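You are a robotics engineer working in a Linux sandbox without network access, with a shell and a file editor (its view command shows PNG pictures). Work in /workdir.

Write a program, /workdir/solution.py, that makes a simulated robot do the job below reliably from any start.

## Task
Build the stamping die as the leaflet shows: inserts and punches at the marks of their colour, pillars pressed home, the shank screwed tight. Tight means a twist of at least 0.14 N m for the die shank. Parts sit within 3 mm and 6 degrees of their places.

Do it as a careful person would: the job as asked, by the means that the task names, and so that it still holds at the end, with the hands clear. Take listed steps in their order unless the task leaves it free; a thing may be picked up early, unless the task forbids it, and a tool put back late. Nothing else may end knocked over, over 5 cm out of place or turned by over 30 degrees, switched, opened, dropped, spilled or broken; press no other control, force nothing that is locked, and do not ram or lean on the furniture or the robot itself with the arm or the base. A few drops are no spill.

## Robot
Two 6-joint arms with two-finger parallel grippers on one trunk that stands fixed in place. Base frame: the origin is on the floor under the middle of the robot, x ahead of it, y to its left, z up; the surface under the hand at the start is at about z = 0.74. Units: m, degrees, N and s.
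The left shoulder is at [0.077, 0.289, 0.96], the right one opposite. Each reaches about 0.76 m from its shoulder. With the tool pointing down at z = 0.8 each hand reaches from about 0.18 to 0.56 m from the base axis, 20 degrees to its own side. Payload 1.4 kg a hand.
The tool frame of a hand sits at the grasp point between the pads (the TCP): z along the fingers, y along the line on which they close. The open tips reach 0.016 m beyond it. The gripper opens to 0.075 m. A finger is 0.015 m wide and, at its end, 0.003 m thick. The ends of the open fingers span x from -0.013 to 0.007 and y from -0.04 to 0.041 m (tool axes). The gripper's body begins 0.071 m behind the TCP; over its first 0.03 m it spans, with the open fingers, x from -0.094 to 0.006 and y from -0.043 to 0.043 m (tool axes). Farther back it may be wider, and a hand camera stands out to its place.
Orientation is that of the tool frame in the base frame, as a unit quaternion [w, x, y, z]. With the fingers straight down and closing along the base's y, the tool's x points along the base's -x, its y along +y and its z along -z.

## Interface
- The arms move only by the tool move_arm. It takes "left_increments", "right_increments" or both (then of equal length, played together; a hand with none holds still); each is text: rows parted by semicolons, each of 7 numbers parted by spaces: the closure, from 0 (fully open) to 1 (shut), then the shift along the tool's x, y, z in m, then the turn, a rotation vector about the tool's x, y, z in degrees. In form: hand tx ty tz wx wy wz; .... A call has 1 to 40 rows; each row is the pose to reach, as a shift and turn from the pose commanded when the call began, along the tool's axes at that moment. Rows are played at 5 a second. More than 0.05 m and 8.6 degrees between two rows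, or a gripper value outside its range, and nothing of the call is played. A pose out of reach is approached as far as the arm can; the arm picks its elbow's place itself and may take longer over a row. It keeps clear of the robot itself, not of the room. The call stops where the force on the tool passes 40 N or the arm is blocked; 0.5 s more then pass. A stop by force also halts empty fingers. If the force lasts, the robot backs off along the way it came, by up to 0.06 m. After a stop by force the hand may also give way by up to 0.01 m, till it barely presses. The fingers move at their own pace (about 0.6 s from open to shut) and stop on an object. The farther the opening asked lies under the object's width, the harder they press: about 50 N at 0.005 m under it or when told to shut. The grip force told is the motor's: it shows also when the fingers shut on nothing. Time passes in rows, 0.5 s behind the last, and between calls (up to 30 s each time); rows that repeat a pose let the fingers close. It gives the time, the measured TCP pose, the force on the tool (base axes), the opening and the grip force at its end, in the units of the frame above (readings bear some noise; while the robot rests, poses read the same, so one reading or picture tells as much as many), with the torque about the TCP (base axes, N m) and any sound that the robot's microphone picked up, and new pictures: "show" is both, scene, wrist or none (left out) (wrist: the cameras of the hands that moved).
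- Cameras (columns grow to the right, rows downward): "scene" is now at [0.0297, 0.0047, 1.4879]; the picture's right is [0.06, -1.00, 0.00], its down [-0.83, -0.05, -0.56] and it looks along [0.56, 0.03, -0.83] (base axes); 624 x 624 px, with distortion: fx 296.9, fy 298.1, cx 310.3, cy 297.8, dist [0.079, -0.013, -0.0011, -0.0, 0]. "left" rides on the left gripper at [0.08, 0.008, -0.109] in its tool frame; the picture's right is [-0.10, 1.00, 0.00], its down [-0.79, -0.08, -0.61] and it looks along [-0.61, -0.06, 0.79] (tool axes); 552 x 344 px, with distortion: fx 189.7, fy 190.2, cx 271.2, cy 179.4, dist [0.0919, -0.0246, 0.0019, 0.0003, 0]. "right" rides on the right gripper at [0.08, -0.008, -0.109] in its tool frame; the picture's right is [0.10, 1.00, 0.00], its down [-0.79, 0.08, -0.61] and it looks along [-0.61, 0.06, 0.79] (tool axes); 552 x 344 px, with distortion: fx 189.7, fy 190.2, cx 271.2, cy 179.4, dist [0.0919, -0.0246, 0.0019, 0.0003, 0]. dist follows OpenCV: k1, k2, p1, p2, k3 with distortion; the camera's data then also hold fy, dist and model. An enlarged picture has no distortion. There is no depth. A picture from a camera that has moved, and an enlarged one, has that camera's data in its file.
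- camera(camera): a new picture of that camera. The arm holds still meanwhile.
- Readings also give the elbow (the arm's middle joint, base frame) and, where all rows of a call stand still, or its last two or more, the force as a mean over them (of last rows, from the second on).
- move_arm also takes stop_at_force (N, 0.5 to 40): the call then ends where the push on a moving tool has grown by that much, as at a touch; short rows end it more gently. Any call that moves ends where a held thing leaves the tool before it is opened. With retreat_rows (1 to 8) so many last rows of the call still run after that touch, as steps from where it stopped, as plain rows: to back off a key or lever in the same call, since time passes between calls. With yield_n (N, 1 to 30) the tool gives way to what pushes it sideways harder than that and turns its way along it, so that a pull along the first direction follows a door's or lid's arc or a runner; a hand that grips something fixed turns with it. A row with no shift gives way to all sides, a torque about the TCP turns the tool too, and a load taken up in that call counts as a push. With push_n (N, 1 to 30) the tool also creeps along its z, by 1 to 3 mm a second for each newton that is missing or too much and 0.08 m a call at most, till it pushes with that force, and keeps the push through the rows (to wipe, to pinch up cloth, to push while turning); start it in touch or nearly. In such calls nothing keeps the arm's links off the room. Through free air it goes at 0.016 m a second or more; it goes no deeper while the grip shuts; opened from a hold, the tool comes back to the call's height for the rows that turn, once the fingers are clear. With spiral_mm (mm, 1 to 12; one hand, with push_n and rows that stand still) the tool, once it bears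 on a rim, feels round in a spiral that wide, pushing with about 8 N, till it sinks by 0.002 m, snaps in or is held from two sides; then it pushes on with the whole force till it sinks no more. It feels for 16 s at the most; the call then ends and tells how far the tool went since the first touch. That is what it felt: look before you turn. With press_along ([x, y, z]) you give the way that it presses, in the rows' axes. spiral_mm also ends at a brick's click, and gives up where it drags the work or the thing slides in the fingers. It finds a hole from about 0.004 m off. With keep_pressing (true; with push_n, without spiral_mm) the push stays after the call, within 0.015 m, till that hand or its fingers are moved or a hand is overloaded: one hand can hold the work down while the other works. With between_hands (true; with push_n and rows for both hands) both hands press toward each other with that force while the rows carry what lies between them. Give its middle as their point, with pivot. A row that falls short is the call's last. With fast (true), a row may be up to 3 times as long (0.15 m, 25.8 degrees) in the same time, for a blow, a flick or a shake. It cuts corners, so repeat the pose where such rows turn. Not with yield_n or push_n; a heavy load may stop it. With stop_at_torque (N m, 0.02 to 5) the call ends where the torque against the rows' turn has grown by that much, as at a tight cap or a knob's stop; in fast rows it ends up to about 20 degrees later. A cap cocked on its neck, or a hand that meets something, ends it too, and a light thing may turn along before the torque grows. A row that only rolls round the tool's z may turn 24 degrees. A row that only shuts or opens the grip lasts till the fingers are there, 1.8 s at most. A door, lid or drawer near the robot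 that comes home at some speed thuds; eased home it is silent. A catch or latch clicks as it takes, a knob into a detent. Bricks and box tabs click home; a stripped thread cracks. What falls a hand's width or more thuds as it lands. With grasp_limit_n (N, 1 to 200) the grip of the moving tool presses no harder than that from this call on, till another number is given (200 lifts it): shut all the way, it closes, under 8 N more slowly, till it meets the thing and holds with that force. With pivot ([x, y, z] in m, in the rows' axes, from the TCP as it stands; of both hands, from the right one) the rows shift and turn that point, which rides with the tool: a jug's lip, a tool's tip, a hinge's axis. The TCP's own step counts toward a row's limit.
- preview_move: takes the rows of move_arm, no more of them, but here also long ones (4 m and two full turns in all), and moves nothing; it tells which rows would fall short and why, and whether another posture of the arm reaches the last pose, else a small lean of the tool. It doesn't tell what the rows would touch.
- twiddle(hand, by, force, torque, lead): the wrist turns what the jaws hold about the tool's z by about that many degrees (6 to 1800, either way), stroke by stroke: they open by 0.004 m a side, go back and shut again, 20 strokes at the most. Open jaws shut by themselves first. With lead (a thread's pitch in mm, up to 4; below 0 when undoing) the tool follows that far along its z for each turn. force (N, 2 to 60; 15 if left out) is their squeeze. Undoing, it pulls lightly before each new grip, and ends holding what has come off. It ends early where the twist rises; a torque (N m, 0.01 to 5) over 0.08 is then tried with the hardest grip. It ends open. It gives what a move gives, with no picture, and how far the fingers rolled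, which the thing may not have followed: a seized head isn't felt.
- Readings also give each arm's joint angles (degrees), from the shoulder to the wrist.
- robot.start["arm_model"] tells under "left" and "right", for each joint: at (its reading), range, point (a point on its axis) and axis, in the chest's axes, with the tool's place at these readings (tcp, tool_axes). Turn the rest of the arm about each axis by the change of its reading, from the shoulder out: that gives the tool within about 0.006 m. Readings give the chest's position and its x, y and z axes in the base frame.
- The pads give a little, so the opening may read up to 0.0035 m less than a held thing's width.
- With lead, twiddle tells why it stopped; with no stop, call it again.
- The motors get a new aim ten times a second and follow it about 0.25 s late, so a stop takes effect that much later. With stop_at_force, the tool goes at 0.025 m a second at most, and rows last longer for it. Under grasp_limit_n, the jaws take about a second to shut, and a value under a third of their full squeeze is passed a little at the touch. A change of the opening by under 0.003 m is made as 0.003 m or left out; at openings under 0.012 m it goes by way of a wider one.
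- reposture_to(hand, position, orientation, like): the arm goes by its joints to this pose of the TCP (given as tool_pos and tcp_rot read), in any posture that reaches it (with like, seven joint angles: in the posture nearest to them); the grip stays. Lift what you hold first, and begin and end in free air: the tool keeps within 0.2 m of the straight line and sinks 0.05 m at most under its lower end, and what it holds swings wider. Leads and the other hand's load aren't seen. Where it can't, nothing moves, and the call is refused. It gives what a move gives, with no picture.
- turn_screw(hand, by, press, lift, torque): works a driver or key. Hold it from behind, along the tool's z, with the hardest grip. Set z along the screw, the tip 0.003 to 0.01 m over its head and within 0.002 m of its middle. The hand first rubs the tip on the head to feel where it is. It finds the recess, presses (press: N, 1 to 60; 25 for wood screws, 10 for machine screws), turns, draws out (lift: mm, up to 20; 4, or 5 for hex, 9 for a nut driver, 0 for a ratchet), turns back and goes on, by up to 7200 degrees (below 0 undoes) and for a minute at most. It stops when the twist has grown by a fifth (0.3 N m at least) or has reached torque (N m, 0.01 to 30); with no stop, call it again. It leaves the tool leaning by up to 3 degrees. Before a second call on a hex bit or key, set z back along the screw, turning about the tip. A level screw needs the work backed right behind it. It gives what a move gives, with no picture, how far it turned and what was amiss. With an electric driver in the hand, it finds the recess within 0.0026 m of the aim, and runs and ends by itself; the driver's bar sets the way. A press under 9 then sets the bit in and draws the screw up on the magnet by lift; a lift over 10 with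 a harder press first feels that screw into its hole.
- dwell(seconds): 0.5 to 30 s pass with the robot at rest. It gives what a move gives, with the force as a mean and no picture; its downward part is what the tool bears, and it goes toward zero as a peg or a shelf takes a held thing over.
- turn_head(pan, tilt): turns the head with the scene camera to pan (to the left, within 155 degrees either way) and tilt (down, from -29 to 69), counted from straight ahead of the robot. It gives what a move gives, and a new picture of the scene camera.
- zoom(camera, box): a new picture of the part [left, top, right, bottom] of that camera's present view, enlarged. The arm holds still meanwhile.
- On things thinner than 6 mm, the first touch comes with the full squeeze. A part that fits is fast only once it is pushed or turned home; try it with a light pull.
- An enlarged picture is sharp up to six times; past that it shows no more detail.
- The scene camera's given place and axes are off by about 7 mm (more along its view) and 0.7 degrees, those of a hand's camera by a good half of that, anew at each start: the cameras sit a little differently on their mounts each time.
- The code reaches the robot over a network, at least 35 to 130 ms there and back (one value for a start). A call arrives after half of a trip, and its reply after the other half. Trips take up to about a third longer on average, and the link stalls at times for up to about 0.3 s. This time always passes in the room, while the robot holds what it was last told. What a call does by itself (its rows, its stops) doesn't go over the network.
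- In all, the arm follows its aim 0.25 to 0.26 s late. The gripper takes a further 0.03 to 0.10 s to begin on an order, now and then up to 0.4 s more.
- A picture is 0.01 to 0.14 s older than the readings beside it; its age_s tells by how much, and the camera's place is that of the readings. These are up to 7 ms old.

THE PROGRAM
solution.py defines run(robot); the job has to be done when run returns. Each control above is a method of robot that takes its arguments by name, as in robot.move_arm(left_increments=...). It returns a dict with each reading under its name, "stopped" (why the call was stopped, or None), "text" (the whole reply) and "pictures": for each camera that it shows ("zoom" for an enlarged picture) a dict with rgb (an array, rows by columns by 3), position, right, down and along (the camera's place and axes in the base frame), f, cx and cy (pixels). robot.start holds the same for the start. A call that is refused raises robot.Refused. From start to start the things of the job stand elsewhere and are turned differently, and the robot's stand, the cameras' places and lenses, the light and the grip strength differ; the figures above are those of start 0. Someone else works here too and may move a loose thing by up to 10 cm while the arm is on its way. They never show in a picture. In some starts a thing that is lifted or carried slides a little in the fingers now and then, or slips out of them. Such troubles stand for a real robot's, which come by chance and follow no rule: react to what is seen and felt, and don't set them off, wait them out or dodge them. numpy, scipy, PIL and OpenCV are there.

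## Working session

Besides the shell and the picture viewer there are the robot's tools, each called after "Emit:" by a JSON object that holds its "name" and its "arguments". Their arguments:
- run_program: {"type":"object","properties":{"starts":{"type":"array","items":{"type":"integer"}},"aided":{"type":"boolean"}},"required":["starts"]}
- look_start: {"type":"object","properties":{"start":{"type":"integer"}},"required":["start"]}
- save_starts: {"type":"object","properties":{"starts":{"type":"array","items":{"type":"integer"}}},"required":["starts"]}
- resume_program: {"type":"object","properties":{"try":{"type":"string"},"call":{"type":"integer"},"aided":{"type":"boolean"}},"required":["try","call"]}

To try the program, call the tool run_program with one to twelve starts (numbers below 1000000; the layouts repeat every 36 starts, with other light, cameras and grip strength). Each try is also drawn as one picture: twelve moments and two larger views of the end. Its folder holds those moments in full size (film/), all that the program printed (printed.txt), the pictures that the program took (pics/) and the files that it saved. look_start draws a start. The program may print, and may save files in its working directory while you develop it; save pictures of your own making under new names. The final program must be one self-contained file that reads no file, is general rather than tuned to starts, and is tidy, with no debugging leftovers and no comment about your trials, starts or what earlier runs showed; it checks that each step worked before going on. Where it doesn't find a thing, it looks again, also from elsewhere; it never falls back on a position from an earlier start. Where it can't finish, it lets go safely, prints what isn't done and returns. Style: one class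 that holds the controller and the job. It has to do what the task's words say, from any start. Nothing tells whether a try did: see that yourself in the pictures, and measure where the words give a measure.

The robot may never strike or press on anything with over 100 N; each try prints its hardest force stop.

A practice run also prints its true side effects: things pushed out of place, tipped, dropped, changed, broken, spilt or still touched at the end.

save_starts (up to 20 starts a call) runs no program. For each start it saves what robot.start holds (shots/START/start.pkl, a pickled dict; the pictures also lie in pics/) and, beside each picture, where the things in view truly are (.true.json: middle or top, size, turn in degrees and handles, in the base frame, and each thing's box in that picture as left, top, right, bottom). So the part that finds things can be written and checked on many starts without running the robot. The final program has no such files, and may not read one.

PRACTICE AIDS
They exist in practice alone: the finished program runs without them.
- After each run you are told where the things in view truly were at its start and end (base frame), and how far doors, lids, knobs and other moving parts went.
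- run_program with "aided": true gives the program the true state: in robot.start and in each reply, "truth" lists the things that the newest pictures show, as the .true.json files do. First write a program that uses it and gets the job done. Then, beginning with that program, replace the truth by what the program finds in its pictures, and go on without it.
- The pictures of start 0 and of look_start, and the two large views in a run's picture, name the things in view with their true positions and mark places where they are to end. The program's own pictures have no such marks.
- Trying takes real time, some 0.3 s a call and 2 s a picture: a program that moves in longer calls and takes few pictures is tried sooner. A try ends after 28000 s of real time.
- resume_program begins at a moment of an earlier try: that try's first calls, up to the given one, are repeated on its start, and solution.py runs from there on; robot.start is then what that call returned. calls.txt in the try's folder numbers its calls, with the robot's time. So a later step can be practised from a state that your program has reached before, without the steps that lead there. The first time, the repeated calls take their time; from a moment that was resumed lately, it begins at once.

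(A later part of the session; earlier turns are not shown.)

View /workdir/out/m.png

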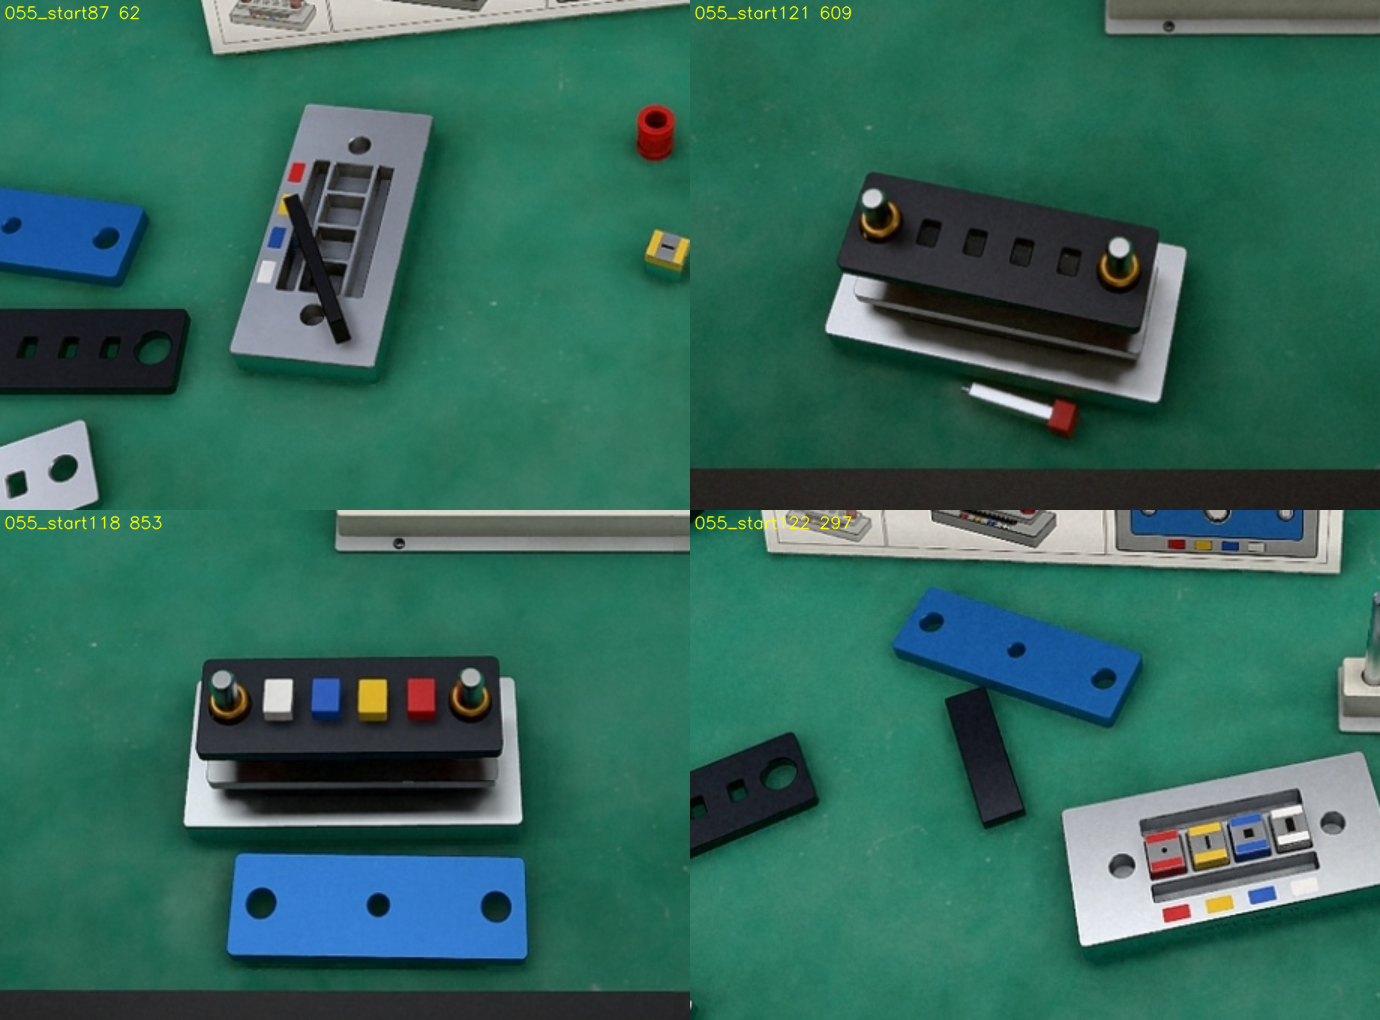

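```bash
cd /workdir; df -h . | tail -1; cat dev/cfg.py; wc -l src/*; cat src/a_geometry.py src/b_shapes.py
```

```text
/dev/vda        252G  9.5G   72G  12% /
def main(b):
    names=list(dict.fromkeys(ORDER))
    G.drops={str(n):str(G.rng.choice(['any','any','on','edge'])) for n in G.rng.choice(names,6,replace=False)}
    print('drops',G.drops)
    b.build()
   126 src/a_geometry.py
   256 src/b_shapes.py
   275 src/c_vision.py
   380 src/d_robot.py
   437 src/e_look.py
   394 src/f_handle.py
   271 src/g_job.py
    62 src/h_run.py
  2201 total
"""Builds the stamping die shown on the leaflet. Lengths are in mm, angles in degrees, forces in N."""

import itertools
from contextlib import suppress
from types import SimpleNamespace as Record

import cv2
import numpy as np
from scipy.optimize import least_squares, linear_sum_assignment
from scipy.spatial import ConvexHull
from scipy.spatial.transform import Rotation

inv = np.linalg.inv
norm = np.linalg.norm
TABLE = 740.0
UP = np.array([0.0, 0.0, 1.0])


# ---------------------------------------------------------------- poses (4 x 4, or stacks of them)

def motion(vector):
    """The pose made of a shift and a rotation vector."""
    vector = np.asarray(vector, float)
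    flat = vector.reshape(-1, 6)
    pose = np.tile(np.eye(4), (len(flat), 1, 1))
    pose[:, :3, :3] = Rotation.from_rotvec(np.radians(flat[:, 3:])).as_matrix()
    pose[:, :3, 3] = flat[:, :3]
    return pose.reshape(vector.shape[:-1] + (4, 4))


def vector_of(pose):
    """The inverse of motion."""
    spin = Rotation.from_matrix(pose[..., :3, :3].reshape(-1, 3, 3)).as_rotvec()
    return np.concatenate([pose[..., :3, 3], np.degrees(spin).reshape(pose.shape[:-2] + (3,))], -1)


def at(x=0.0, y=0.0, z=0.0, roll=0.0, pitch=0.0, yaw=0.0):
    """A shift and a turn about one of the axes."""
    return motion(np.stack(np.broadcast_arrays(x, y, z, roll, pitch, yaw), -1))


def carry(pose, points):
    return np.asarray(points, float) @ np.swapaxes(pose[..., :3, :3], -1, -2) + pose[..., None, :3, 3]


def heading(pose):
    return np.degrees(np.arctan2(pose[1, 0], pose[0, 0]))


def slant(poses):
    """How far the z axis is from the vertical."""
    return np.degrees(np.arccos(np.clip(poses[..., 2, 2], -1, 1)))


def unit(vectors):
    return vectors / np.maximum(norm(vectors, axis=-1, keepdims=True), 1e-9)


# ---------------------------------------------------------------- arm kinematics

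SHOULDERS = {"left": np.array([60.0, 300.0, 960.0]), "right": np.array([60.0, -300.0, 960.0])}
JOINT_LOW = np.array([-140, -84, 24, -84, -80, -113])
JOINT_HIGH = np.array([140, 114, 170, 84, 80, 113])
JOINT_AXES = (2, 1, 1, 1, 0, 2)
LINKS = np.array([[0, 0, 0], [20, 0, 0], [0, 0, 264], [-60, 0, 245], [0, 0, 74], [0, 0, 0], [44, 0, 166.3]])


def frames(hand, joints):
    """The frames of the six joints and, last, of the tool."""
    joints = np.asarray(joints, float)
    chain = [at(*SHOULDERS[hand])]
    for index, axis in enumerate(JOINT_AXES):
        step = np.zeros(joints.shape)
        step[..., :3], step[..., 3 + axis] = LINKS[index], joints[..., index]
        chain.append(chain[-1] @ motion(step))
    return chain[1:] + [chain[-1] @ at(*LINKS[-1])]


def forward(hand, joints):
    return frames(hand, joints)[-1]


def inverse(hand, pose):
    """Joint angles for tool poses, elbow up; NaN where the arm is too short."""
    across, along = pose[..., :3, 0], pose[..., :3, 2]
    wrist = pose[..., :3, 3] - pose[..., :3, :3] @ LINKS[-1] - SHOULDERS[hand]
    swing = np.arctan2(wrist[..., 1], wrist[..., 0])
    outward = np.stack([np.cos(swing), np.sin(swing), 0 * swing], -1)
    pitch = np.arctan2((along * outward).sum(-1), -along[..., 2])
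    radius = np.hypot(wrist[..., 0], wrist[..., 1]) - LINKS[1, 0] - LINKS[4, 2] * np.sin(pitch)
    height = wrist[..., 2] + LINKS[4, 2] * np.cos(pitch)
    upper, fore, span = LINKS[2, 2], norm(LINKS[3]), np.hypot(radius, height)
    with np.errstate(invalid="ignore"):
        lift = np.arctan2(radius, height) - np.arccos((upper**2 + span**2 - fore**2) / (2 * upper * span))
        elbow = np.arccos((span**2 - upper**2 - fore**2) / (2 * upper * fore)) - np.arctan2(*LINKS[3, ::2])
        lean = -np.arcsin((along * np.cross(UP, outward)).sum(-1))
    back = -outward * np.cos(pitch)[..., None] - UP * np.sin(pitch)[..., None]
    roll = np.arctan2((np.cross(back, across) * along).sum(-1), (back * across).sum(-1))
    return np.degrees(np.stack([swing, lift, elbow, np.pi - pitch - lift - elbow, lean, roll], -1))


def slack(joints):
    """The distance to the nearest joint limit; negative beyond it or out of reach."""
    return np.nan_to_num(np.minimum(joints - JOINT_LOW, JOINT_HIGH - joints).min(-1), nan=-99)


def jacobian(hand, joints):
    """Shift of the tool (mm) and its turn (rad) for each radian of each joint."""
    chain = frames(hand, joints)
    axes = np.stack([frame[..., :3, axis] for frame, axis in zip(chain, JOINT_AXES)], -2)
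    arms = np.stack([chain[-1][..., :3, 3] - frame[..., :3, 3] for frame in chain[:-1]], -2)
    return np.concatenate([np.cross(axes, arms), axes], -1)


def pointing(yaw, tilt):
    """Fingers down, closing across the heading yaw, and leaning forward by tilt."""
    return at(yaw=yaw) @ at(pitch=180 - np.asarray(tilt, float))


def backed(poses, heights):
    """Tool poses drawn up by heights: along the fingers if that leads away from the trunk, else straight."""
    way = poses[..., :3, 2] / poses[..., 2:3, 2]
    way = np.where((way[..., :1] > 0) & (poses[..., :1, 3] < 280), way, UP)
    return at(*np.moveaxis(way * np.asarray(heights, float)[..., None], -1, 0)) @ poses


# ---------------------------------------------------------------- shapes
# A shape has convex solids (to hide things and to collide with), edges (point, direction)
# and spots of known colour (point, normal, colour). Its origin is the middle of its underside.

COLOURS = ("table", "red", "yellow", "blue", "grey", "black", "bronze", "any")
GREY, ANY = COLOURS.index("grey"), COLOURS.index("any")
PALE = np.array([200.0, 200.0, 192.0])  # the mean tint of the pale things on the bench


def outline(length, width, radius, z=0.0, centre=(0, 0)):
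    """The corners of a rounded rectangle; a circle where the radius is half the width."""
    arc = np.radians(np.linspace(0, 90, 9 if radius > 4.5 else 3))
    quarters = [np.c_[sx * (length / 2 - radius) + radius * np.cos(arc + k * np.pi / 2),
                      sy * (width / 2 - radius) + radius * np.sin(arc + k * np.pi / 2), 0 * arc]
                for k, (sx, sy) in enumerate([(1, 1), (-1, 1), (-1, -1), (1, -1)])]
    return np.vstack(quarters) + [*centre, z]


def trace(corners, step):
    """Points and directions at even steps round a closed polygon."""
    sides = np.roll(corners, -1, 0) - corners
    ends = np.cumsum(norm(sides, axis=1))
    count = max(int(ends[-1] / step), 8)
    way = (np.arange(count) + 0.5) * ends[-1] / count
    side = np.searchsorted(ends, way)
    directions = unit(sides[side])
    return np.c_[corners[side] + sides[side] - directions * (ends[side] - way)[:, None], directions]


def solid(corners, crisp=True):
    """A convex body; its silhouette is a usable edge if it is crisp."""
    planes = np.unique(ConvexHull(corners).equations.round(3), axis=0)
    if len(planes) > 18:
        angles = np.arange(16) * np.pi / 8
        normals = np.vstack([np.c_[np.cos(angles), np.sin(angles), 0 * angles], UP, -UP])
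        planes = np.c_[normals, -(corners @ normals.T).max(0)]
    return Record(solids=[Record(corners=corners, planes=planes, crisp=crisp)])


def rim(length, width, radius, z, centre=(0, 0), density=1):
    return Record(edges=[trace(outline(length, width, radius, z, centre), (1.0 + length / 60) / density)])


def spots(colour, length, width, radius, z, centre=(0, 0), facing=0):
    """A ring of spots on a level face, or on one that faces outward (1) or inward (-1)."""
    ring = trace(outline(length, width, radius, z, centre), (length + width) / 12 + 1)
    normals = facing * np.cross(ring[:, 3:], UP) if facing else np.tile(UP, (len(ring), 1))
    return Record(spots=[np.c_[ring[:, :3], normals, np.full(len(ring), COLOURS.index(colour))]])


def join(*pieces, rest=np.eye(4)):
    """One shape of several; rest is where its upright frame is, if it lies."""
    return Record(rest=rest, **{key: [item for piece in pieces for item in getattr(piece, key, [])]
                                for key in ("solids", "edges", "spots")})


def block(length, width, radius, low, high, top=None, side=None, bevel=0.0, centre=(0, 0), crisp=True):
    """An upright prism with the colours of its top and sides; bare metal sides have none."""
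    face = (length - 2 * bevel, width - 2 * bevel, max(radius - bevel, 0))
    corners = [outline(*face, high, centre)] + [outline(length, width, radius, z, centre) for z in (low, high - bevel)]
    inset = min(width / 10, 2.5)
    pieces = [solid(np.vstack(corners), crisp)]
    if top:
        pieces.append(spots(top, face[0] - 2 * inset, face[1] - 2 * inset, max(face[2] - inset, 0), high, centre))
    if side:
        pieces += [spots(side, length, width, radius, low + (high - low) * share, centre, 1) for share in (0.25, 0.75)]
    return join(*pieces)


def patch(colour, length, width, z, centre):
    return join(rim(length, width, 0.8, z, centre), spots(colour, length * 0.7, width * 0.4, 0, z, centre))


def halo(length, width, radius, high, gap=3.0):
    """The table that shows round a thing: beyond its top and before its foot."""
    ring = (length + 2 * gap, width + 2 * gap, radius + gap)
    return join(spots("table", *ring, high, facing=-1), spots("table", *ring, 0, facing=1))


STATIONS = (-39, -13, 13, 39)
MARKS = ("red", "yellow", "blue", "grey")
MARK_ROW = -37.1
POSTS = (-66, 66)
SLOTS = (-22.1, 22.1)
RACK_TOP = 32
RACK_PLACES = (-126, -84, -42, 0, 42, 84, 126)
FINGER = np.array([(15, -6.7, 2.7), (-12.2, -26.3, 7.5), (-40, -46, 19), (-68, -66, 25)])  # z, back edge, thickness


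def plate(colour, thickness, mouth, openings, side=None):
    return join(block(166, 56, 4, 0, thickness, colour, side, crisp=bool(side)), rim(165.4, 55.4, 4, thickness),
                *[rim(mouth, mouth, mouth / 2, thickness, (x, 0)) for x in POSTS], *openings, halo(166, 56, 4, thickness))


def insert(colour):
    return join(block(21, 25, 1.2, 0, 17, crisp=False), block(21.3, 25.3, 1.2, 17, 25, side=colour, bevel=0.7),
                *[patch(colour, 19, 5.3, 25, (0, y)) for y in (-8.9, 8.9)], halo(21, 25, 1.2, 25))


def punch(colour):
    return join(block(9, 13, 1, 6, 55, crisp=False), block(15.1, 19.1, 1, 55, 67, colour, colour, bevel=0.3),
                rim(14.6, 18.6, 1, 67))


def fingers(opening):
    """Both fingers in the tool's frame, each a thin tip, a thick root and a foot, with their outlines."""
    pieces = []
    for side in (-1, 1):
        def corner(level, back, outer):
            z, rear, thickness = FINGER[level]
            return [rear if back else 6, side * (opening / 2 + outer * thickness), z]

        for levels in ((0, 1), (1, 2, 3)):
            pieces.append(solid(np.array([corner(*key) for key in itertools.product(levels, (0, 1), (0, 1))]), False))
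        pieces.append(block(94, 21, 0, -68, -48, centre=(-41, side * (opening / 2 + 10.5)), crisp=False))
        line = [corner(*key) for key in ((1, 1, 0), (0, 1, 0), (0, 0, 0), (0, 0, 1), (1, 0, 1), (2, 0, 1))]
        pieces.append(Record(edges=[trace(np.array(line + line[-2:0:-1]), 2.0)]))
    return join(*pieces)


def wedge(half_width, *profile):
    return solid(np.array([(x, y, z) for x, z in profile for y in (-half_width, half_width)], float))


def leaflet():
    """A board that leans back from its lower edge, with the prop behind it."""
    board = at(pitch=-60)
    corners = np.vstack([carry(board, outline(305, 428, 0, 0, (152.5, 0))), outline(170, 428, 0, 0, (85, 0))])
    paper = carry(board, trace(outline(60, 420, 0, 0, (34, 0)), 20)[:, :3])
    table = [(-6, y, 0) for y in range(-200, 201, 20)] + [(x, y, 0) for x in range(0, 40, 5) for y in (-222, 222)]
    marks = [np.c_[points, np.tile([*UP, COLOURS.index(colour)], (len(points), 1))]
             for points, colour in ((paper, "grey"), (table, "table"))]
    return join(solid(corners), Record(spots=marks))


def skin(shape, step):
    """Points all over the surfaces of a shape's solids, about a step apart."""
    points = []
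    for piece in shape.solids:
        for triangle in piece.corners[ConvexHull(piece.corners).simplices]:
            count = int(np.ptp(triangle, axis=0).max() / step) + 1
            shares = [(i, j, count - i - j) for i in range(count + 1) for j in range(count + 1 - i)]
            points.append(np.array(shares) / count @ triangle)
    points = np.vstack(points)
    return points[np.unique(np.round(points / (0.7 * step)), axis=0, return_index=True)[1]]


def moved(shape, pose):
    """The shape with all its points and directions taken to the pose."""
    def carried(rows):
        return np.c_[carry(pose, rows[:, :3]), rows[:, 3:6] @ pose[:3, :3].T, rows[:, 6:]]

    return Record(edges=[carried(rows) for rows in shape.edges], spots=[carried(rows) for rows in shape.spots], solids=[
        Record(corners=carry(pose, piece.corners), planes=piece.planes @ inv(pose), crisp=piece.crisp) for piece in shape.solids])


def toppled(shape, turn, hold):
    """A shape of prisms that lies turned, with its origin under the point to hold."""
    pieces = [Record(edges=shape.edges, spots=[rows for rows in shape.spots if rows[0, 6]])]
    for piece in shape.solids:
        _, foot, head = np.split(piece.corners, 3)
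        ribs = list(np.stack([foot, head], 1)[1::3]) if len(foot) == 12 else []
        pieces.append(Record(solids=[Record(corners=piece.corners, planes=piece.planes, crisp=not ribs)],
                             edges=[trace(line, 2.0 if len(line) == 2 else 1.3) for line in [foot, head] + ribs]))
    corners = carry(turn, np.vstack([piece.corners for piece in shape.solids]))
    rest = at(*-carry(turn, [hold])[0, :2], -corners[:, 2].min()) @ turn
    pieces = [moved(join(*pieces), rest)]
    if turn[2, 2] < -0.9:  # upturned, its lowest colours lie in shadow
        pieces[0].spots = [rows[(rows[:, 2] > 7) | (rows[:, 5] < -0.5)] for rows in pieces[0].spots]
    for piece in pieces[0].solids:
        low, high = piece.corners.min(0), piece.corners.max(0)
        pieces.append(spots("any", *(high - low)[:2] * [0.85, 0.3], 0, high[2] - 1, (low + high)[:2] / 2))
    corners = np.vstack([piece.corners for piece in pieces[0].solids])
    low, high = corners.min(0), corners.max(0)
    pieces.append(moved(join(halo(*(high - low)[:2], 0, high[2])), at(*(low + high)[:2] / 2)))
    return join(*pieces, rest=rest)


def clearance(points, bodies, enough=25.0):
    """The smallest gap between the points and the bodies, up to enough."""
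    points = points.reshape(-1, 3)
    gap = enough
    for shape, pose in bodies:
        corners = carry(pose, np.vstack([piece.corners for piece in shape.solids]))
        near = points[points[:, 2] < corners[:, 2].max() + enough]
        near = carry(inv(pose), near[((near > corners.min(0) - enough) & (near < corners.max(0) + enough)).all(1)])
        for piece in shape.solids:
            gap = (near @ piece.planes[:, :3].T + piece.planes[:, 3]).max(1).min(initial=gap)
    return gap


PUNCH_SLOTS = [rim(11.3, 15.3, 1.2, 10, (x, 0)) for x in STATIONS]
SHAPES = {
    "shoe": join(block(196, 92, 4, 0, 24, "grey", crisp=False), rim(195.3, 91.2, 4, 24), halo(196, 92, 4, 24),
                 *[rim(23, 27.2, 2, 24, (x, 0)) for x in STATIONS],
                 *[rim(102.2, 12.3, 2, 24, (0, y)) for y in SLOTS],
                 *[rim(15.8, 15.8, 7.9, 24, (x, 0)) for x in POSTS],
                 *[rim(15.8, 8.9, 0.8, 24, (x, MARK_ROW)) for x in STATIONS]),
    "rack": join(block(294, 30, 1.5, 4, RACK_TOP, "grey", "grey", bevel=0.5), block(294, 46, 2, 0, 4), halo(294, 46, 2, 4)),
    "leaflet": leaflet(),
    "guide": join(block(100, 10, 0.5, 0, 28, "black", "black"), rim(99.6, 9.6, 0.5, 28), halo(100, 10, 0, 28),
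                  *[rim(0.2, 9.6, 0, 28, (x, 0)) for x in (-49.7, 49.7)]),
    "pillar": join(block(14, 14, 7, 0, 116, side="any", bevel=2), rim(10, 10, 5, 116, density=2),
                   rim(13.8, 13.8, 6.9, 0, density=2)),
    "stripper": plate("grey", 10, 17, PUNCH_SLOTS),
    "holder": plate("black", 10, 23.5, PUNCH_SLOTS, "black"),
    "top plate": plate("blue", 14, 17, [rim(12.8, 12.8, 6.4, 14)], "blue"),
    "spring": join(block(25.5, 25.5, 12.75, 0, 32, "red", "red"), rim(15.2, 15.2, 7.6, 32), halo(26, 26, 13, 32)),
    "bush": join(block(28, 28, 14, 0, 3.5, "bronze"), block(21, 21, 10.5, 3.5, 22, "bronze", bevel=1.2),
                 rim(15.4, 15.4, 7.7, 22), rim(28, 28, 14, 3.5), halo(28, 28, 14, 3.5)),
    "shank": join(block(10, 10, 5, 0, 11, crisp=False), block(27.5, 27.5, 13.75, 11, 26, side="black"),
                  block(20, 20, 10, 26, 48, bevel=1.5), rim(17, 17, 8.5, 48)),
    **{colour + " insert": insert(colour) for colour in MARKS},
    **{colour + " punch": punch(colour) for colour in MARKS},
}


def fall(kind, turn, hold, width, after=None, symmetry=360):
    """A way in which a part may lie after a fall, with the point and the width to hold it by.

    A quarter turn that takes its x axis down makes it the kind after; by default it then stands upright.
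    """
    return Record(kind=kind, turn=turn, hold=hold, width=width, after=after or kind, symmetry=symmetry)


FALLS = {
    "guide on its side": fall("guide", at(roll=90), (0, 0, 14), 28, "guide on end", 180),
    "guide on end": fall("guide", at(yaw=180) @ at(pitch=90), (0, 0, 14), 10, symmetry=180),
    "lying spring": fall("spring", at(pitch=-90), (0, 0, 16), 26, symmetry=180),
    "lying bush": fall("bush", at(pitch=-101), (0, 0, 16), 21),
    "upturned bush": fall("bush", at(pitch=180), (0, 0, 5), 28, "lying bush", 15),
    "lying pillar": fall("pillar", at(pitch=-90), (0, 0, 96), 14),
    "lying shank": fall("shank", at(pitch=-99), (0, 0, 39), 20),
}
for mark in MARKS:
    FALLS |= {
        f"{mark} insert on its face": fall(f"{mark} insert", at(pitch=-90), (0, 0, 14), 25),
        f"{mark} insert on its side": fall(f"{mark} insert", at(pitch=-90) @ at(yaw=90), (0, 0, 14), 21),
        f"upturned {mark} insert": fall(f"{mark} insert", at(pitch=180), (0, 0, 10), 25, f"{mark} insert on its face", 180),
        f"{mark} punch on its face": fall(f"{mark} punch", at(pitch=-86.5), (0, 0, 64), 19),
        f"{mark} punch on its side": fall(f"{mark} punch", at(pitch=-86.5) @ at(yaw=90), (0, 0, 64), 15),
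    }
SHAPES |= {name: toppled(SHAPES[way.kind], way.turn, way.hold) for name, way in FALLS.items()}
HEADINGS = {"leaflet": range(-40, 41, 5), "rack": range(-120, -59, 5), "shoe": range(0, 360, 15), "spring": [0], "bush": [0],
            **{name: range(0, way.symmetry, 15) for name, way in FALLS.items()}}
PALM = join(block(100, 92, 10, -130, -69, centre=(-44, 0)), block(76, 76, 38, -205, -130, centre=(-44, 0)),
            wedge(22, (66, -96), (98, -109), (98, -122), (75, -145), (6, -140), (6, -112)))
PALM_SKIN = skin(PALM, 12)
CROSSBAR = block(244, 880, 5, 805, 852, centre=(42, 0)), at()
# The robot refuses poses in which this hull of the hand enters this hull of the trunk.
HULL = skin(join(solid(np.array([(x, side * y, z) for z, y, back in ((13, 38, -6), (-12, 42, -26), (-48, 58, -52))
                                 for x in (2, back) for side in (-1, 1)], float)),
                 block(86, 116, 1, -110, -48, centre=(-41, 0)), block(66, 66, 33, -205, -110, centre=(-44, 0)),
                 wedge(4, (70, -105), (90, -110), (71, -142), (20, -115))), 12)
TRUNK = join(wedge(445, (-80, 785), (165, 785), (171, 791), (171, 860), (165, 866), (-80, 866)),
             *[block(160, 160, 80, 869, 1015, centre=shoulder[:2]) for shoulder in SHOULDERS.values()]), at()
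```

```bash
cd /workdir; cat src/c_vision.py
```

```text
# ---------------------------------------------------------------- vision
# A view has a picture, the camera's pose and its pinhole figures. A body is (shape, pose).

def project(view, points):
    local = (points - view.pose[:3, 3]) @ view.pose[:3, :3]
    return view.centre + view.focal * local[..., :2] / np.maximum(local[..., 2:], 1.0)


def inside(view, pixels, border=0):
    return ((pixels >= border) & (pixels <= np.array(view.rgb.shape[1::-1]) - 1 - border)).all(-1)


def read_maps(maps, layers, pixels):
    columns, rows = np.moveaxis((pixels + 0.5).astype(np.int32), -1, 0)
    return maps[layers, rows.clip(0, maps.shape[1] - 1), columns.clip(0, maps.shape[2] - 1)]


def white_balance(rgb):
    """The gains that take a camera's colour cast out of the pale things in its picture."""
    _, saturation, value = cv2.split(cv2.cvtColor(np.float32(rgb), cv2.COLOR_RGB2HSV))
    pale = np.median([PALE, *rgb[(saturation < 0.33) & (value > np.median(value)) & (value < 245)]], 0)
    return np.clip(PALE / pale * pale[1] / PALE[1], 0.85, 1.18)


def colour_maps(image):
    """How much each pixel looks like each of COLOURS, from 0 to 1."""
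    hue, saturation, value = cv2.split(cv2.cvtColor(image, cv2.COLOR_RGB2HSV))

    def above(values, low, high):
        return np.clip((values - low) / (high - low), 0, 1)

    def tint(middle, width):
        return above(np.abs((hue - middle + 180) % 360 - 180), width + 8, width) * above(saturation, 0.28, 0.42)

    green = image[..., 1][(tint(160, 22) > 0.5) & (value > 50)]
    level = np.median(green) if green.size > 0.05 * hue.size else 110.0
    lit = above(value / level, 0.42, 0.58)
    table = tint(160, 24) * above(value / level, 0.3, 0.45)
    return np.stack([table, tint(357, 14) * above(value, 25, 45), tint(50, 8) * above(value / level, 0.7, 1.0),
                     tint(214, 16) * lit, above(saturation, 0.36, 0.22) * lit, 1 - lit,
                     tint(45, 25) * above(value, 15, 30), 1 - table])


def edge_maps(image):
    """Edge strength for eight directions of the edge's normal."""
    dx, dy = (cv2.Sobel(image, cv2.CV_32F, *order, scale=1 / 8) for order in ((1, 0), (0, 1)))
    xx, xy, yy = (np.einsum("ijk,ijk->ij", a, b) for a, b in ((dx, dx), (dx, dy), (dy, dy)))
    turns = [(float(np.cos(angle)), float(np.sin(angle))) for angle in np.arange(8) * np.pi / 8]
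    maps = [np.tanh(np.sqrt(np.abs(c * c * xx + 2 * c * s * xy + s * s * yy)) / 11) for c, s in turns]
    return [np.maximum(maps[k] - 0.7 * maps[k - 4], 0) for k in range(8)]


def hidden(points, eye, bodies, margin):
    """Which points lie behind one of the bodies, grown by the margin."""
    blocked = np.zeros(len(points), bool)
    for shape, pose in bodies:
        local = carry(inv(pose), np.vstack([points, eye]))
        for piece in shape.solids:
            heights = local @ piece.planes[:, :3].T + piece.planes[:, 3] - margin
            start, rise = heights[:-1], heights[-1] - heights[:-1]
            crossing = -start / np.where(np.abs(rise) < 1e-9, 1e-9, rise)
            entry = np.where(rise <= -1e-9, crossing, 0).max(1, initial=0)
            blocked |= entry < np.where(rise > -1e-9, crossing, 1).min(1, initial=1)
    return blocked


def cover(view, bodies, grow=2):
    """The pixels that the bodies take up."""
    mask = np.zeros(view.rgb.shape[:2], np.uint8)
    for shape, pose in bodies:
        for piece in shape.solids:
            corners = carry(pose, piece.corners)
            depths = (corners - view.pose[:3, 3]) @ view.pose[:3, 2] - 20
            ahead, behind = corners[depths > 0], corners[depths <= 0]
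            shares = depths[depths > 0][:, None] / (depths[depths > 0][:, None] - depths[depths <= 0])
            cuts = ahead[:, None] + shares[..., None] * (behind - ahead[:, None])
            if len(ahead):
                pixels = project(view, np.vstack([ahead, cuts.reshape(-1, 3)]))
                cv2.fillConvexPoly(mask, cv2.convexHull(pixels.round().astype(np.int32)), 1)
    return cv2.dilate(mask, np.ones((2 * grow + 1,) * 2, np.uint8)) > 0


def visible_edges(view, bodies, others):
    """Points and directions of the bodies' rims and silhouettes that the view shows."""
    found = []
    for shape, pose in bodies:
        edges = list(shape.edges)
        for piece in shape.solids:
            if piece.crisp:
                pixels = project(view, carry(pose, piece.corners)).astype(np.float32)
                hull = piece.corners[cv2.convexHull(pixels, returnPoints=False)[:, 0]]
                edges.append(trace(hull, 1.0 + np.ptp(hull, axis=0).max() / 60))
        found += [np.c_[carry(pose, edge[:, :3]), edge[:, 3:] @ pose[:3, :3].T] for edge in edges]
    edges = np.vstack(found)
    edges = edges[inside(view, project(view, edges[:, :3]), 4)]
    eye = view.pose[:3, 3]
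    return edges[~hidden(edges[:, :3], eye, bodies, -0.45) & ~hidden(edges[:, :3], eye, others, 0.8)]


def linearise(view, edges, pivot):
    """The edges' pixels and normals, and how the pixels follow a small motion about the pivot."""
    pixels = project(view, edges[:, :3])
    normals = unit(project(view, edges[:, :3] + 0.1 * edges[:, 3:]) - pixels)[:, ::-1] * [-1, 1]
    moved = project(view, carry(pivot @ motion(0.01 * np.eye(6)) @ inv(pivot), edges[:, :3]))
    return pixels, normals, (moved - pixels) / 0.01


def nearest_edges(image, pixels, normals, width):
    """The offset along each normal to the most likely edge, and that edge's strength."""
    offsets = np.linspace(-2.5, 2.5, 41) * width
    along = normals[:, None, ::-1] * [-1, 1]

    def profile(shift):
        grid = pixels[:, None] + (offsets + shift)[:, None] * normals[:, None]
        return sum(cv2.remap(image, (grid + k * along).astype(np.float32), None, cv2.INTER_LINEAR,
                             borderMode=cv2.BORDER_REPLICATE) for k in (-1, 0, 1)) / 3

    slope = norm(profile(1) - profile(-1), axis=2) / 2
    before, middle, after = slope[:, :-2], slope[:, 1:-1], slope[:, 2:]
    peaks = np.tanh(middle / 10) * ((middle >= before) & (middle > after))
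    best = np.arange(len(pixels)), (peaks * np.exp(-0.5 * (offsets[1:-1] / width) ** 2)).argmax(1)
    bend = np.maximum(2 * middle - before - after, 1e-6)[best]
    between = np.clip(0.5 * (after - before)[best] / bend, -0.5, 0.5)
    return offsets[1:-1][best[1]] + between * (offsets[1] - offsets[0]), peaks[best]


def align(view, bodies, others, pivot, spread):
    """Moves the bodies as one, about the pivot and within the spread, onto the picture's edges.

    Gives that move, the share of their edges that the picture bears out, and the information gained.
    """
    spread = np.asarray(spread, float)
    best = Record(move=np.eye(4), support=0.0, merit=-np.inf, information=np.zeros((6, 6)))
    edges = visible_edges(view, bodies, others)
    if len(edges) < 12:
        return best
    scale = view.focal / np.median(norm(edges[:, :3] - view.pose[:3, 3], axis=1))
    pixels, normals, slopes = linearise(view, edges[::len(edges) // 250 + 1], pivot)
    layers = np.round(np.arctan2(normals[:, 1], normals[:, 0]) * 8 / np.pi).astype(int) % 8
    random = np.random.default_rng(0)
    stray = np.sqrt(np.mean(np.sum((spread[:, None] * (slopes * normals).sum(2)) ** 2, 0)))
    guesses = random.normal(size=(3000, 6))
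    corner = np.maximum(pixels.min(0) - 5 * stray - 8, 0).astype(int)
    end = (pixels.max(0) + 5 * stray + 8).astype(int)
    for step in (0.4, 0.25, 0.15, 0.08):
        blur = max(0.4 * step * stray, 0.3 * scale, 1.0)
        maps = np.stack([cv2.GaussianBlur(layer[corner[1]:end[1], corner[0]:end[0]], (0, 0), blur) for layer in view.edges])
        scores = read_maps(maps, layers, pixels - corner + np.tensordot(guesses * spread, slopes, 1)).mean(1)
        leaders = guesses[np.argsort(-scores * np.exp(-0.006 * (guesses**2).sum(1)))[:30]]
        guesses = np.vstack([leaders, np.repeat(leaders, 40, 0) + step * random.normal(size=(1200, 6))])
    noise = np.hypot(0.4, 0.15 * scale)
    for state in (guesses[0] * spread, np.zeros(6)):
        for count, width in enumerate(np.array([4, 3, 2.2, 1.6, 1.6, 1.6]) * noise):
            move = pivot @ motion(state) @ inv(pivot)
            if count in (0, 3):
                edges = visible_edges(view, [(shape, move @ pose) for shape, pose in bodies], others)
                rest = np.c_[carry(inv(move), edges[:, :3]), edges[:, 3:] @ move[:3, :3]]
            if len(rest) < 12:
                break
            edges = np.c_[carry(move, rest[:, :3]), rest[:, 3:] @ move[:3, :3].T]
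            pixels, normals, slopes = linearise(view, edges, move @ pivot)
            slopes = (slopes * normals).sum(2).T
            offsets, strength = nearest_edges(view.smooth, pixels, normals, width)
            change = np.zeros(6)
            for _ in range(3):
                weights = strength / (1 + ((offsets - slopes @ change) / (0.6 * width)) ** 2) ** 2
                weights *= min(1.0, 8 / np.sqrt(len(edges)) / 2.5) / noise**2
                information = slopes.T * weights @ slopes
                change = np.linalg.solve(information + np.diag(spread**-2),
                                         slopes.T @ (weights * offsets) - state / spread**2)
            state = vector_of(motion(state) @ motion(change))
        else:
            support = np.mean(strength * np.exp(-0.5 * ((offsets - slopes @ change) / (1.5 * noise)) ** 2))
            merit = support - 0.004 * np.sum((state / spread) ** 2)
            if merit > best.merit:
                best = Record(move=pivot @ motion(state) @ inv(pivot), support=support, merit=merit,
                              information=information)
    return best


def likeness(view, maps, shape, poses):
    """How well the colours in the picture suit the shape at each pose, from 0 to 1."""
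    marks = np.vstack(shape.spots)
    points = carry(poses, marks[:, :3])
    normals = marks[:, 3:6] @ np.swapaxes(poses[..., :3, :3], -1, -2)
    facing = (normals * (view.pose[:3, 3] - points)).sum(-1) > 0
    pixels, colours = project(view, points), marks[:, 6].astype(int)
    values = np.where(inside(view, pixels), read_maps(maps, colours, pixels), 0.4)
    groups = (colours[:, None] == np.unique(colours)).astype(float)
    shares = ((values * facing) @ groups + 0.25) / (facing @ groups + 0.5)
    return np.exp(np.log(shares).mean(-1))


def masked_maps(view, others):
    """Colour maps that say nothing either way where other things are."""
    maps = view.colours.copy()
    maps[:, cover(view, others)] = 0.4
    return maps


def match(view, maps, kind, pose, others, spread):
    """Aligns a kind of part with the view, starting from a pose, and rates it by its edges and colours."""
    fit = align(view, [(SHAPES[kind], pose)], others, pose, spread)
    fit.kind, fit.pose = kind, fit.move @ pose
    fit.merit = fit.support + likeness(view, maps, SHAPES[kind], fit.pose) * (fit.support > 0.28)
    return fit


def main_colour(kind):
    """The colour of most of a kind's spots that show from above."""
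    marks = np.vstack(SHAPES[kind].spots)
    return np.bincount(marks[(marks[:, 6] > 0) & (marks[:, 5] > -0.5), 6].astype(int)).argmax()


def wire_score(view, shape, poses):
    """How strong the picture's edges are along all edges of the shape, for each pose."""
    edges = np.vstack(shape.edges)
    edges = edges[::len(edges) // 70 + 1]
    pixels = project(view, carry(poses, edges[:, :3]))
    along = project(view, carry(poses, edges[:, :3] + edges[:, 3:])) - pixels
    layers = np.round(np.arctan2(along[..., 0], -along[..., 1]) * 8 / np.pi).astype(int) % 8
    return read_maps(view.soft, layers, pixels).mean(-1)


def search(sights, kind, low, high, rests=None):
    """Likely poses, best first, of a kind of part between two corners, from views with their colour maps.

    It stands on the table, or else it may lean, at the heights that rests gives for each place.
    """
    shape = SHAPES[kind]
    marks = np.vstack(shape.spots)
    own = marks[marks[:, 6] > 0]
    length, width = np.ptp(own[:, :2], axis=0)
    step = np.clip(min(length, width) / 4, 4.0, 14.0)
    places = np.stack(np.meshgrid(*[np.arange(a, b, step) for a, b in zip(low, high)], [TABLE]), -1).reshape(-1, 3)
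    places = rests(places) if rests else places
    coarse, middle = [], own[:, 2].mean() * UP
    for view, maps in sights:
        scale = view.focal / norm(view.pose[:3, 3] - [*(np.add(low, high) / 2), TABLE])
        window = int(np.clip(width, 16, 90) * scale) + 1
        near = cv2.blur(np.float32(maps[main_colour(kind)] > 0.35 + 0.15 * (not rests)), (window, window))
        pixels = project(view, places + middle)
        places = places[np.where(inside(view, pixels), read_maps(near[None], 0, pixels) > 0.12, len(sights) > 1)]
        brush = np.ones((int((step + length / 16) * scale) | 1,) * 2, np.uint8)
        coarse.append((view, np.stack([0.7 * cv2.dilate(layer, brush) + 0.3 * layer for layer in maps])))
    if not len(places):
        return []

    def rate(poses, sights, wired):
        return np.concatenate([np.mean([
            likeness(view, maps, shape, poses[k:k + 500]) + (wired and wire_score(view, shape, poses[k:k + 500]))
            for view, maps in sights], 0) for k in range(0, len(poses), 500)]) - 0.02 * np.log1p(slant(poses) / 5)

    states = np.vstack([np.c_[places, np.full(len(places), yaw)] for yaw in HEADINGS.get(kind, range(0, 180, 15))])
    poses = at(*states.T[:3], yaw=states[:, 3])
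    scores, seeds = rate(poses, coarse, bool(rests)), []
    apart, least = max(2.5 * step, length / 4), 0.7 * scores.max()
    while len(seeds) < 30 and scores.max() > least:
        seeds.append(poses[scores.argmax()])
        scores[(np.abs(states - states[scores.argmax()]) < [apart, apart, apart, 38]).all(1)] = 0
    seeds, random = np.array(seeds), np.random.default_rng(0)
    spread = np.array([max(step, length / 6), max(step, width / 6), *np.multiply((6, 20, 20), bool(rests)), 15])
    pivot = at(*middle)
    for share in np.repeat((0.8, 0.6, 0.8, 0.4, 0.6, 0.3, 0.15, 0.06), 3 if rests else 1):
        steps = share * spread * random.normal(size=(60, 6)) * (random.random((60, 6)) < 0.6)
        trials = seeds[:, None] @ pivot @ motion(np.vstack([np.zeros(6), steps])) @ inv(pivot)
        scores = rate(trials.reshape(-1, 4, 4), sights, bool(rests)).reshape(len(seeds), -1)
        seeds = trials[np.arange(len(seeds)), scores.argmax(1)]
    found = []
    for index in np.argsort(-scores.max(1)):
        if not rests or all(np.abs(vector_of(inv(pose) @ seeds[index]) / [1, 1, 1, 4, 4, 4]).max() > 4 for _, pose in found):
            found.append((scores[index].max(), seeds[index]))
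    return found
```

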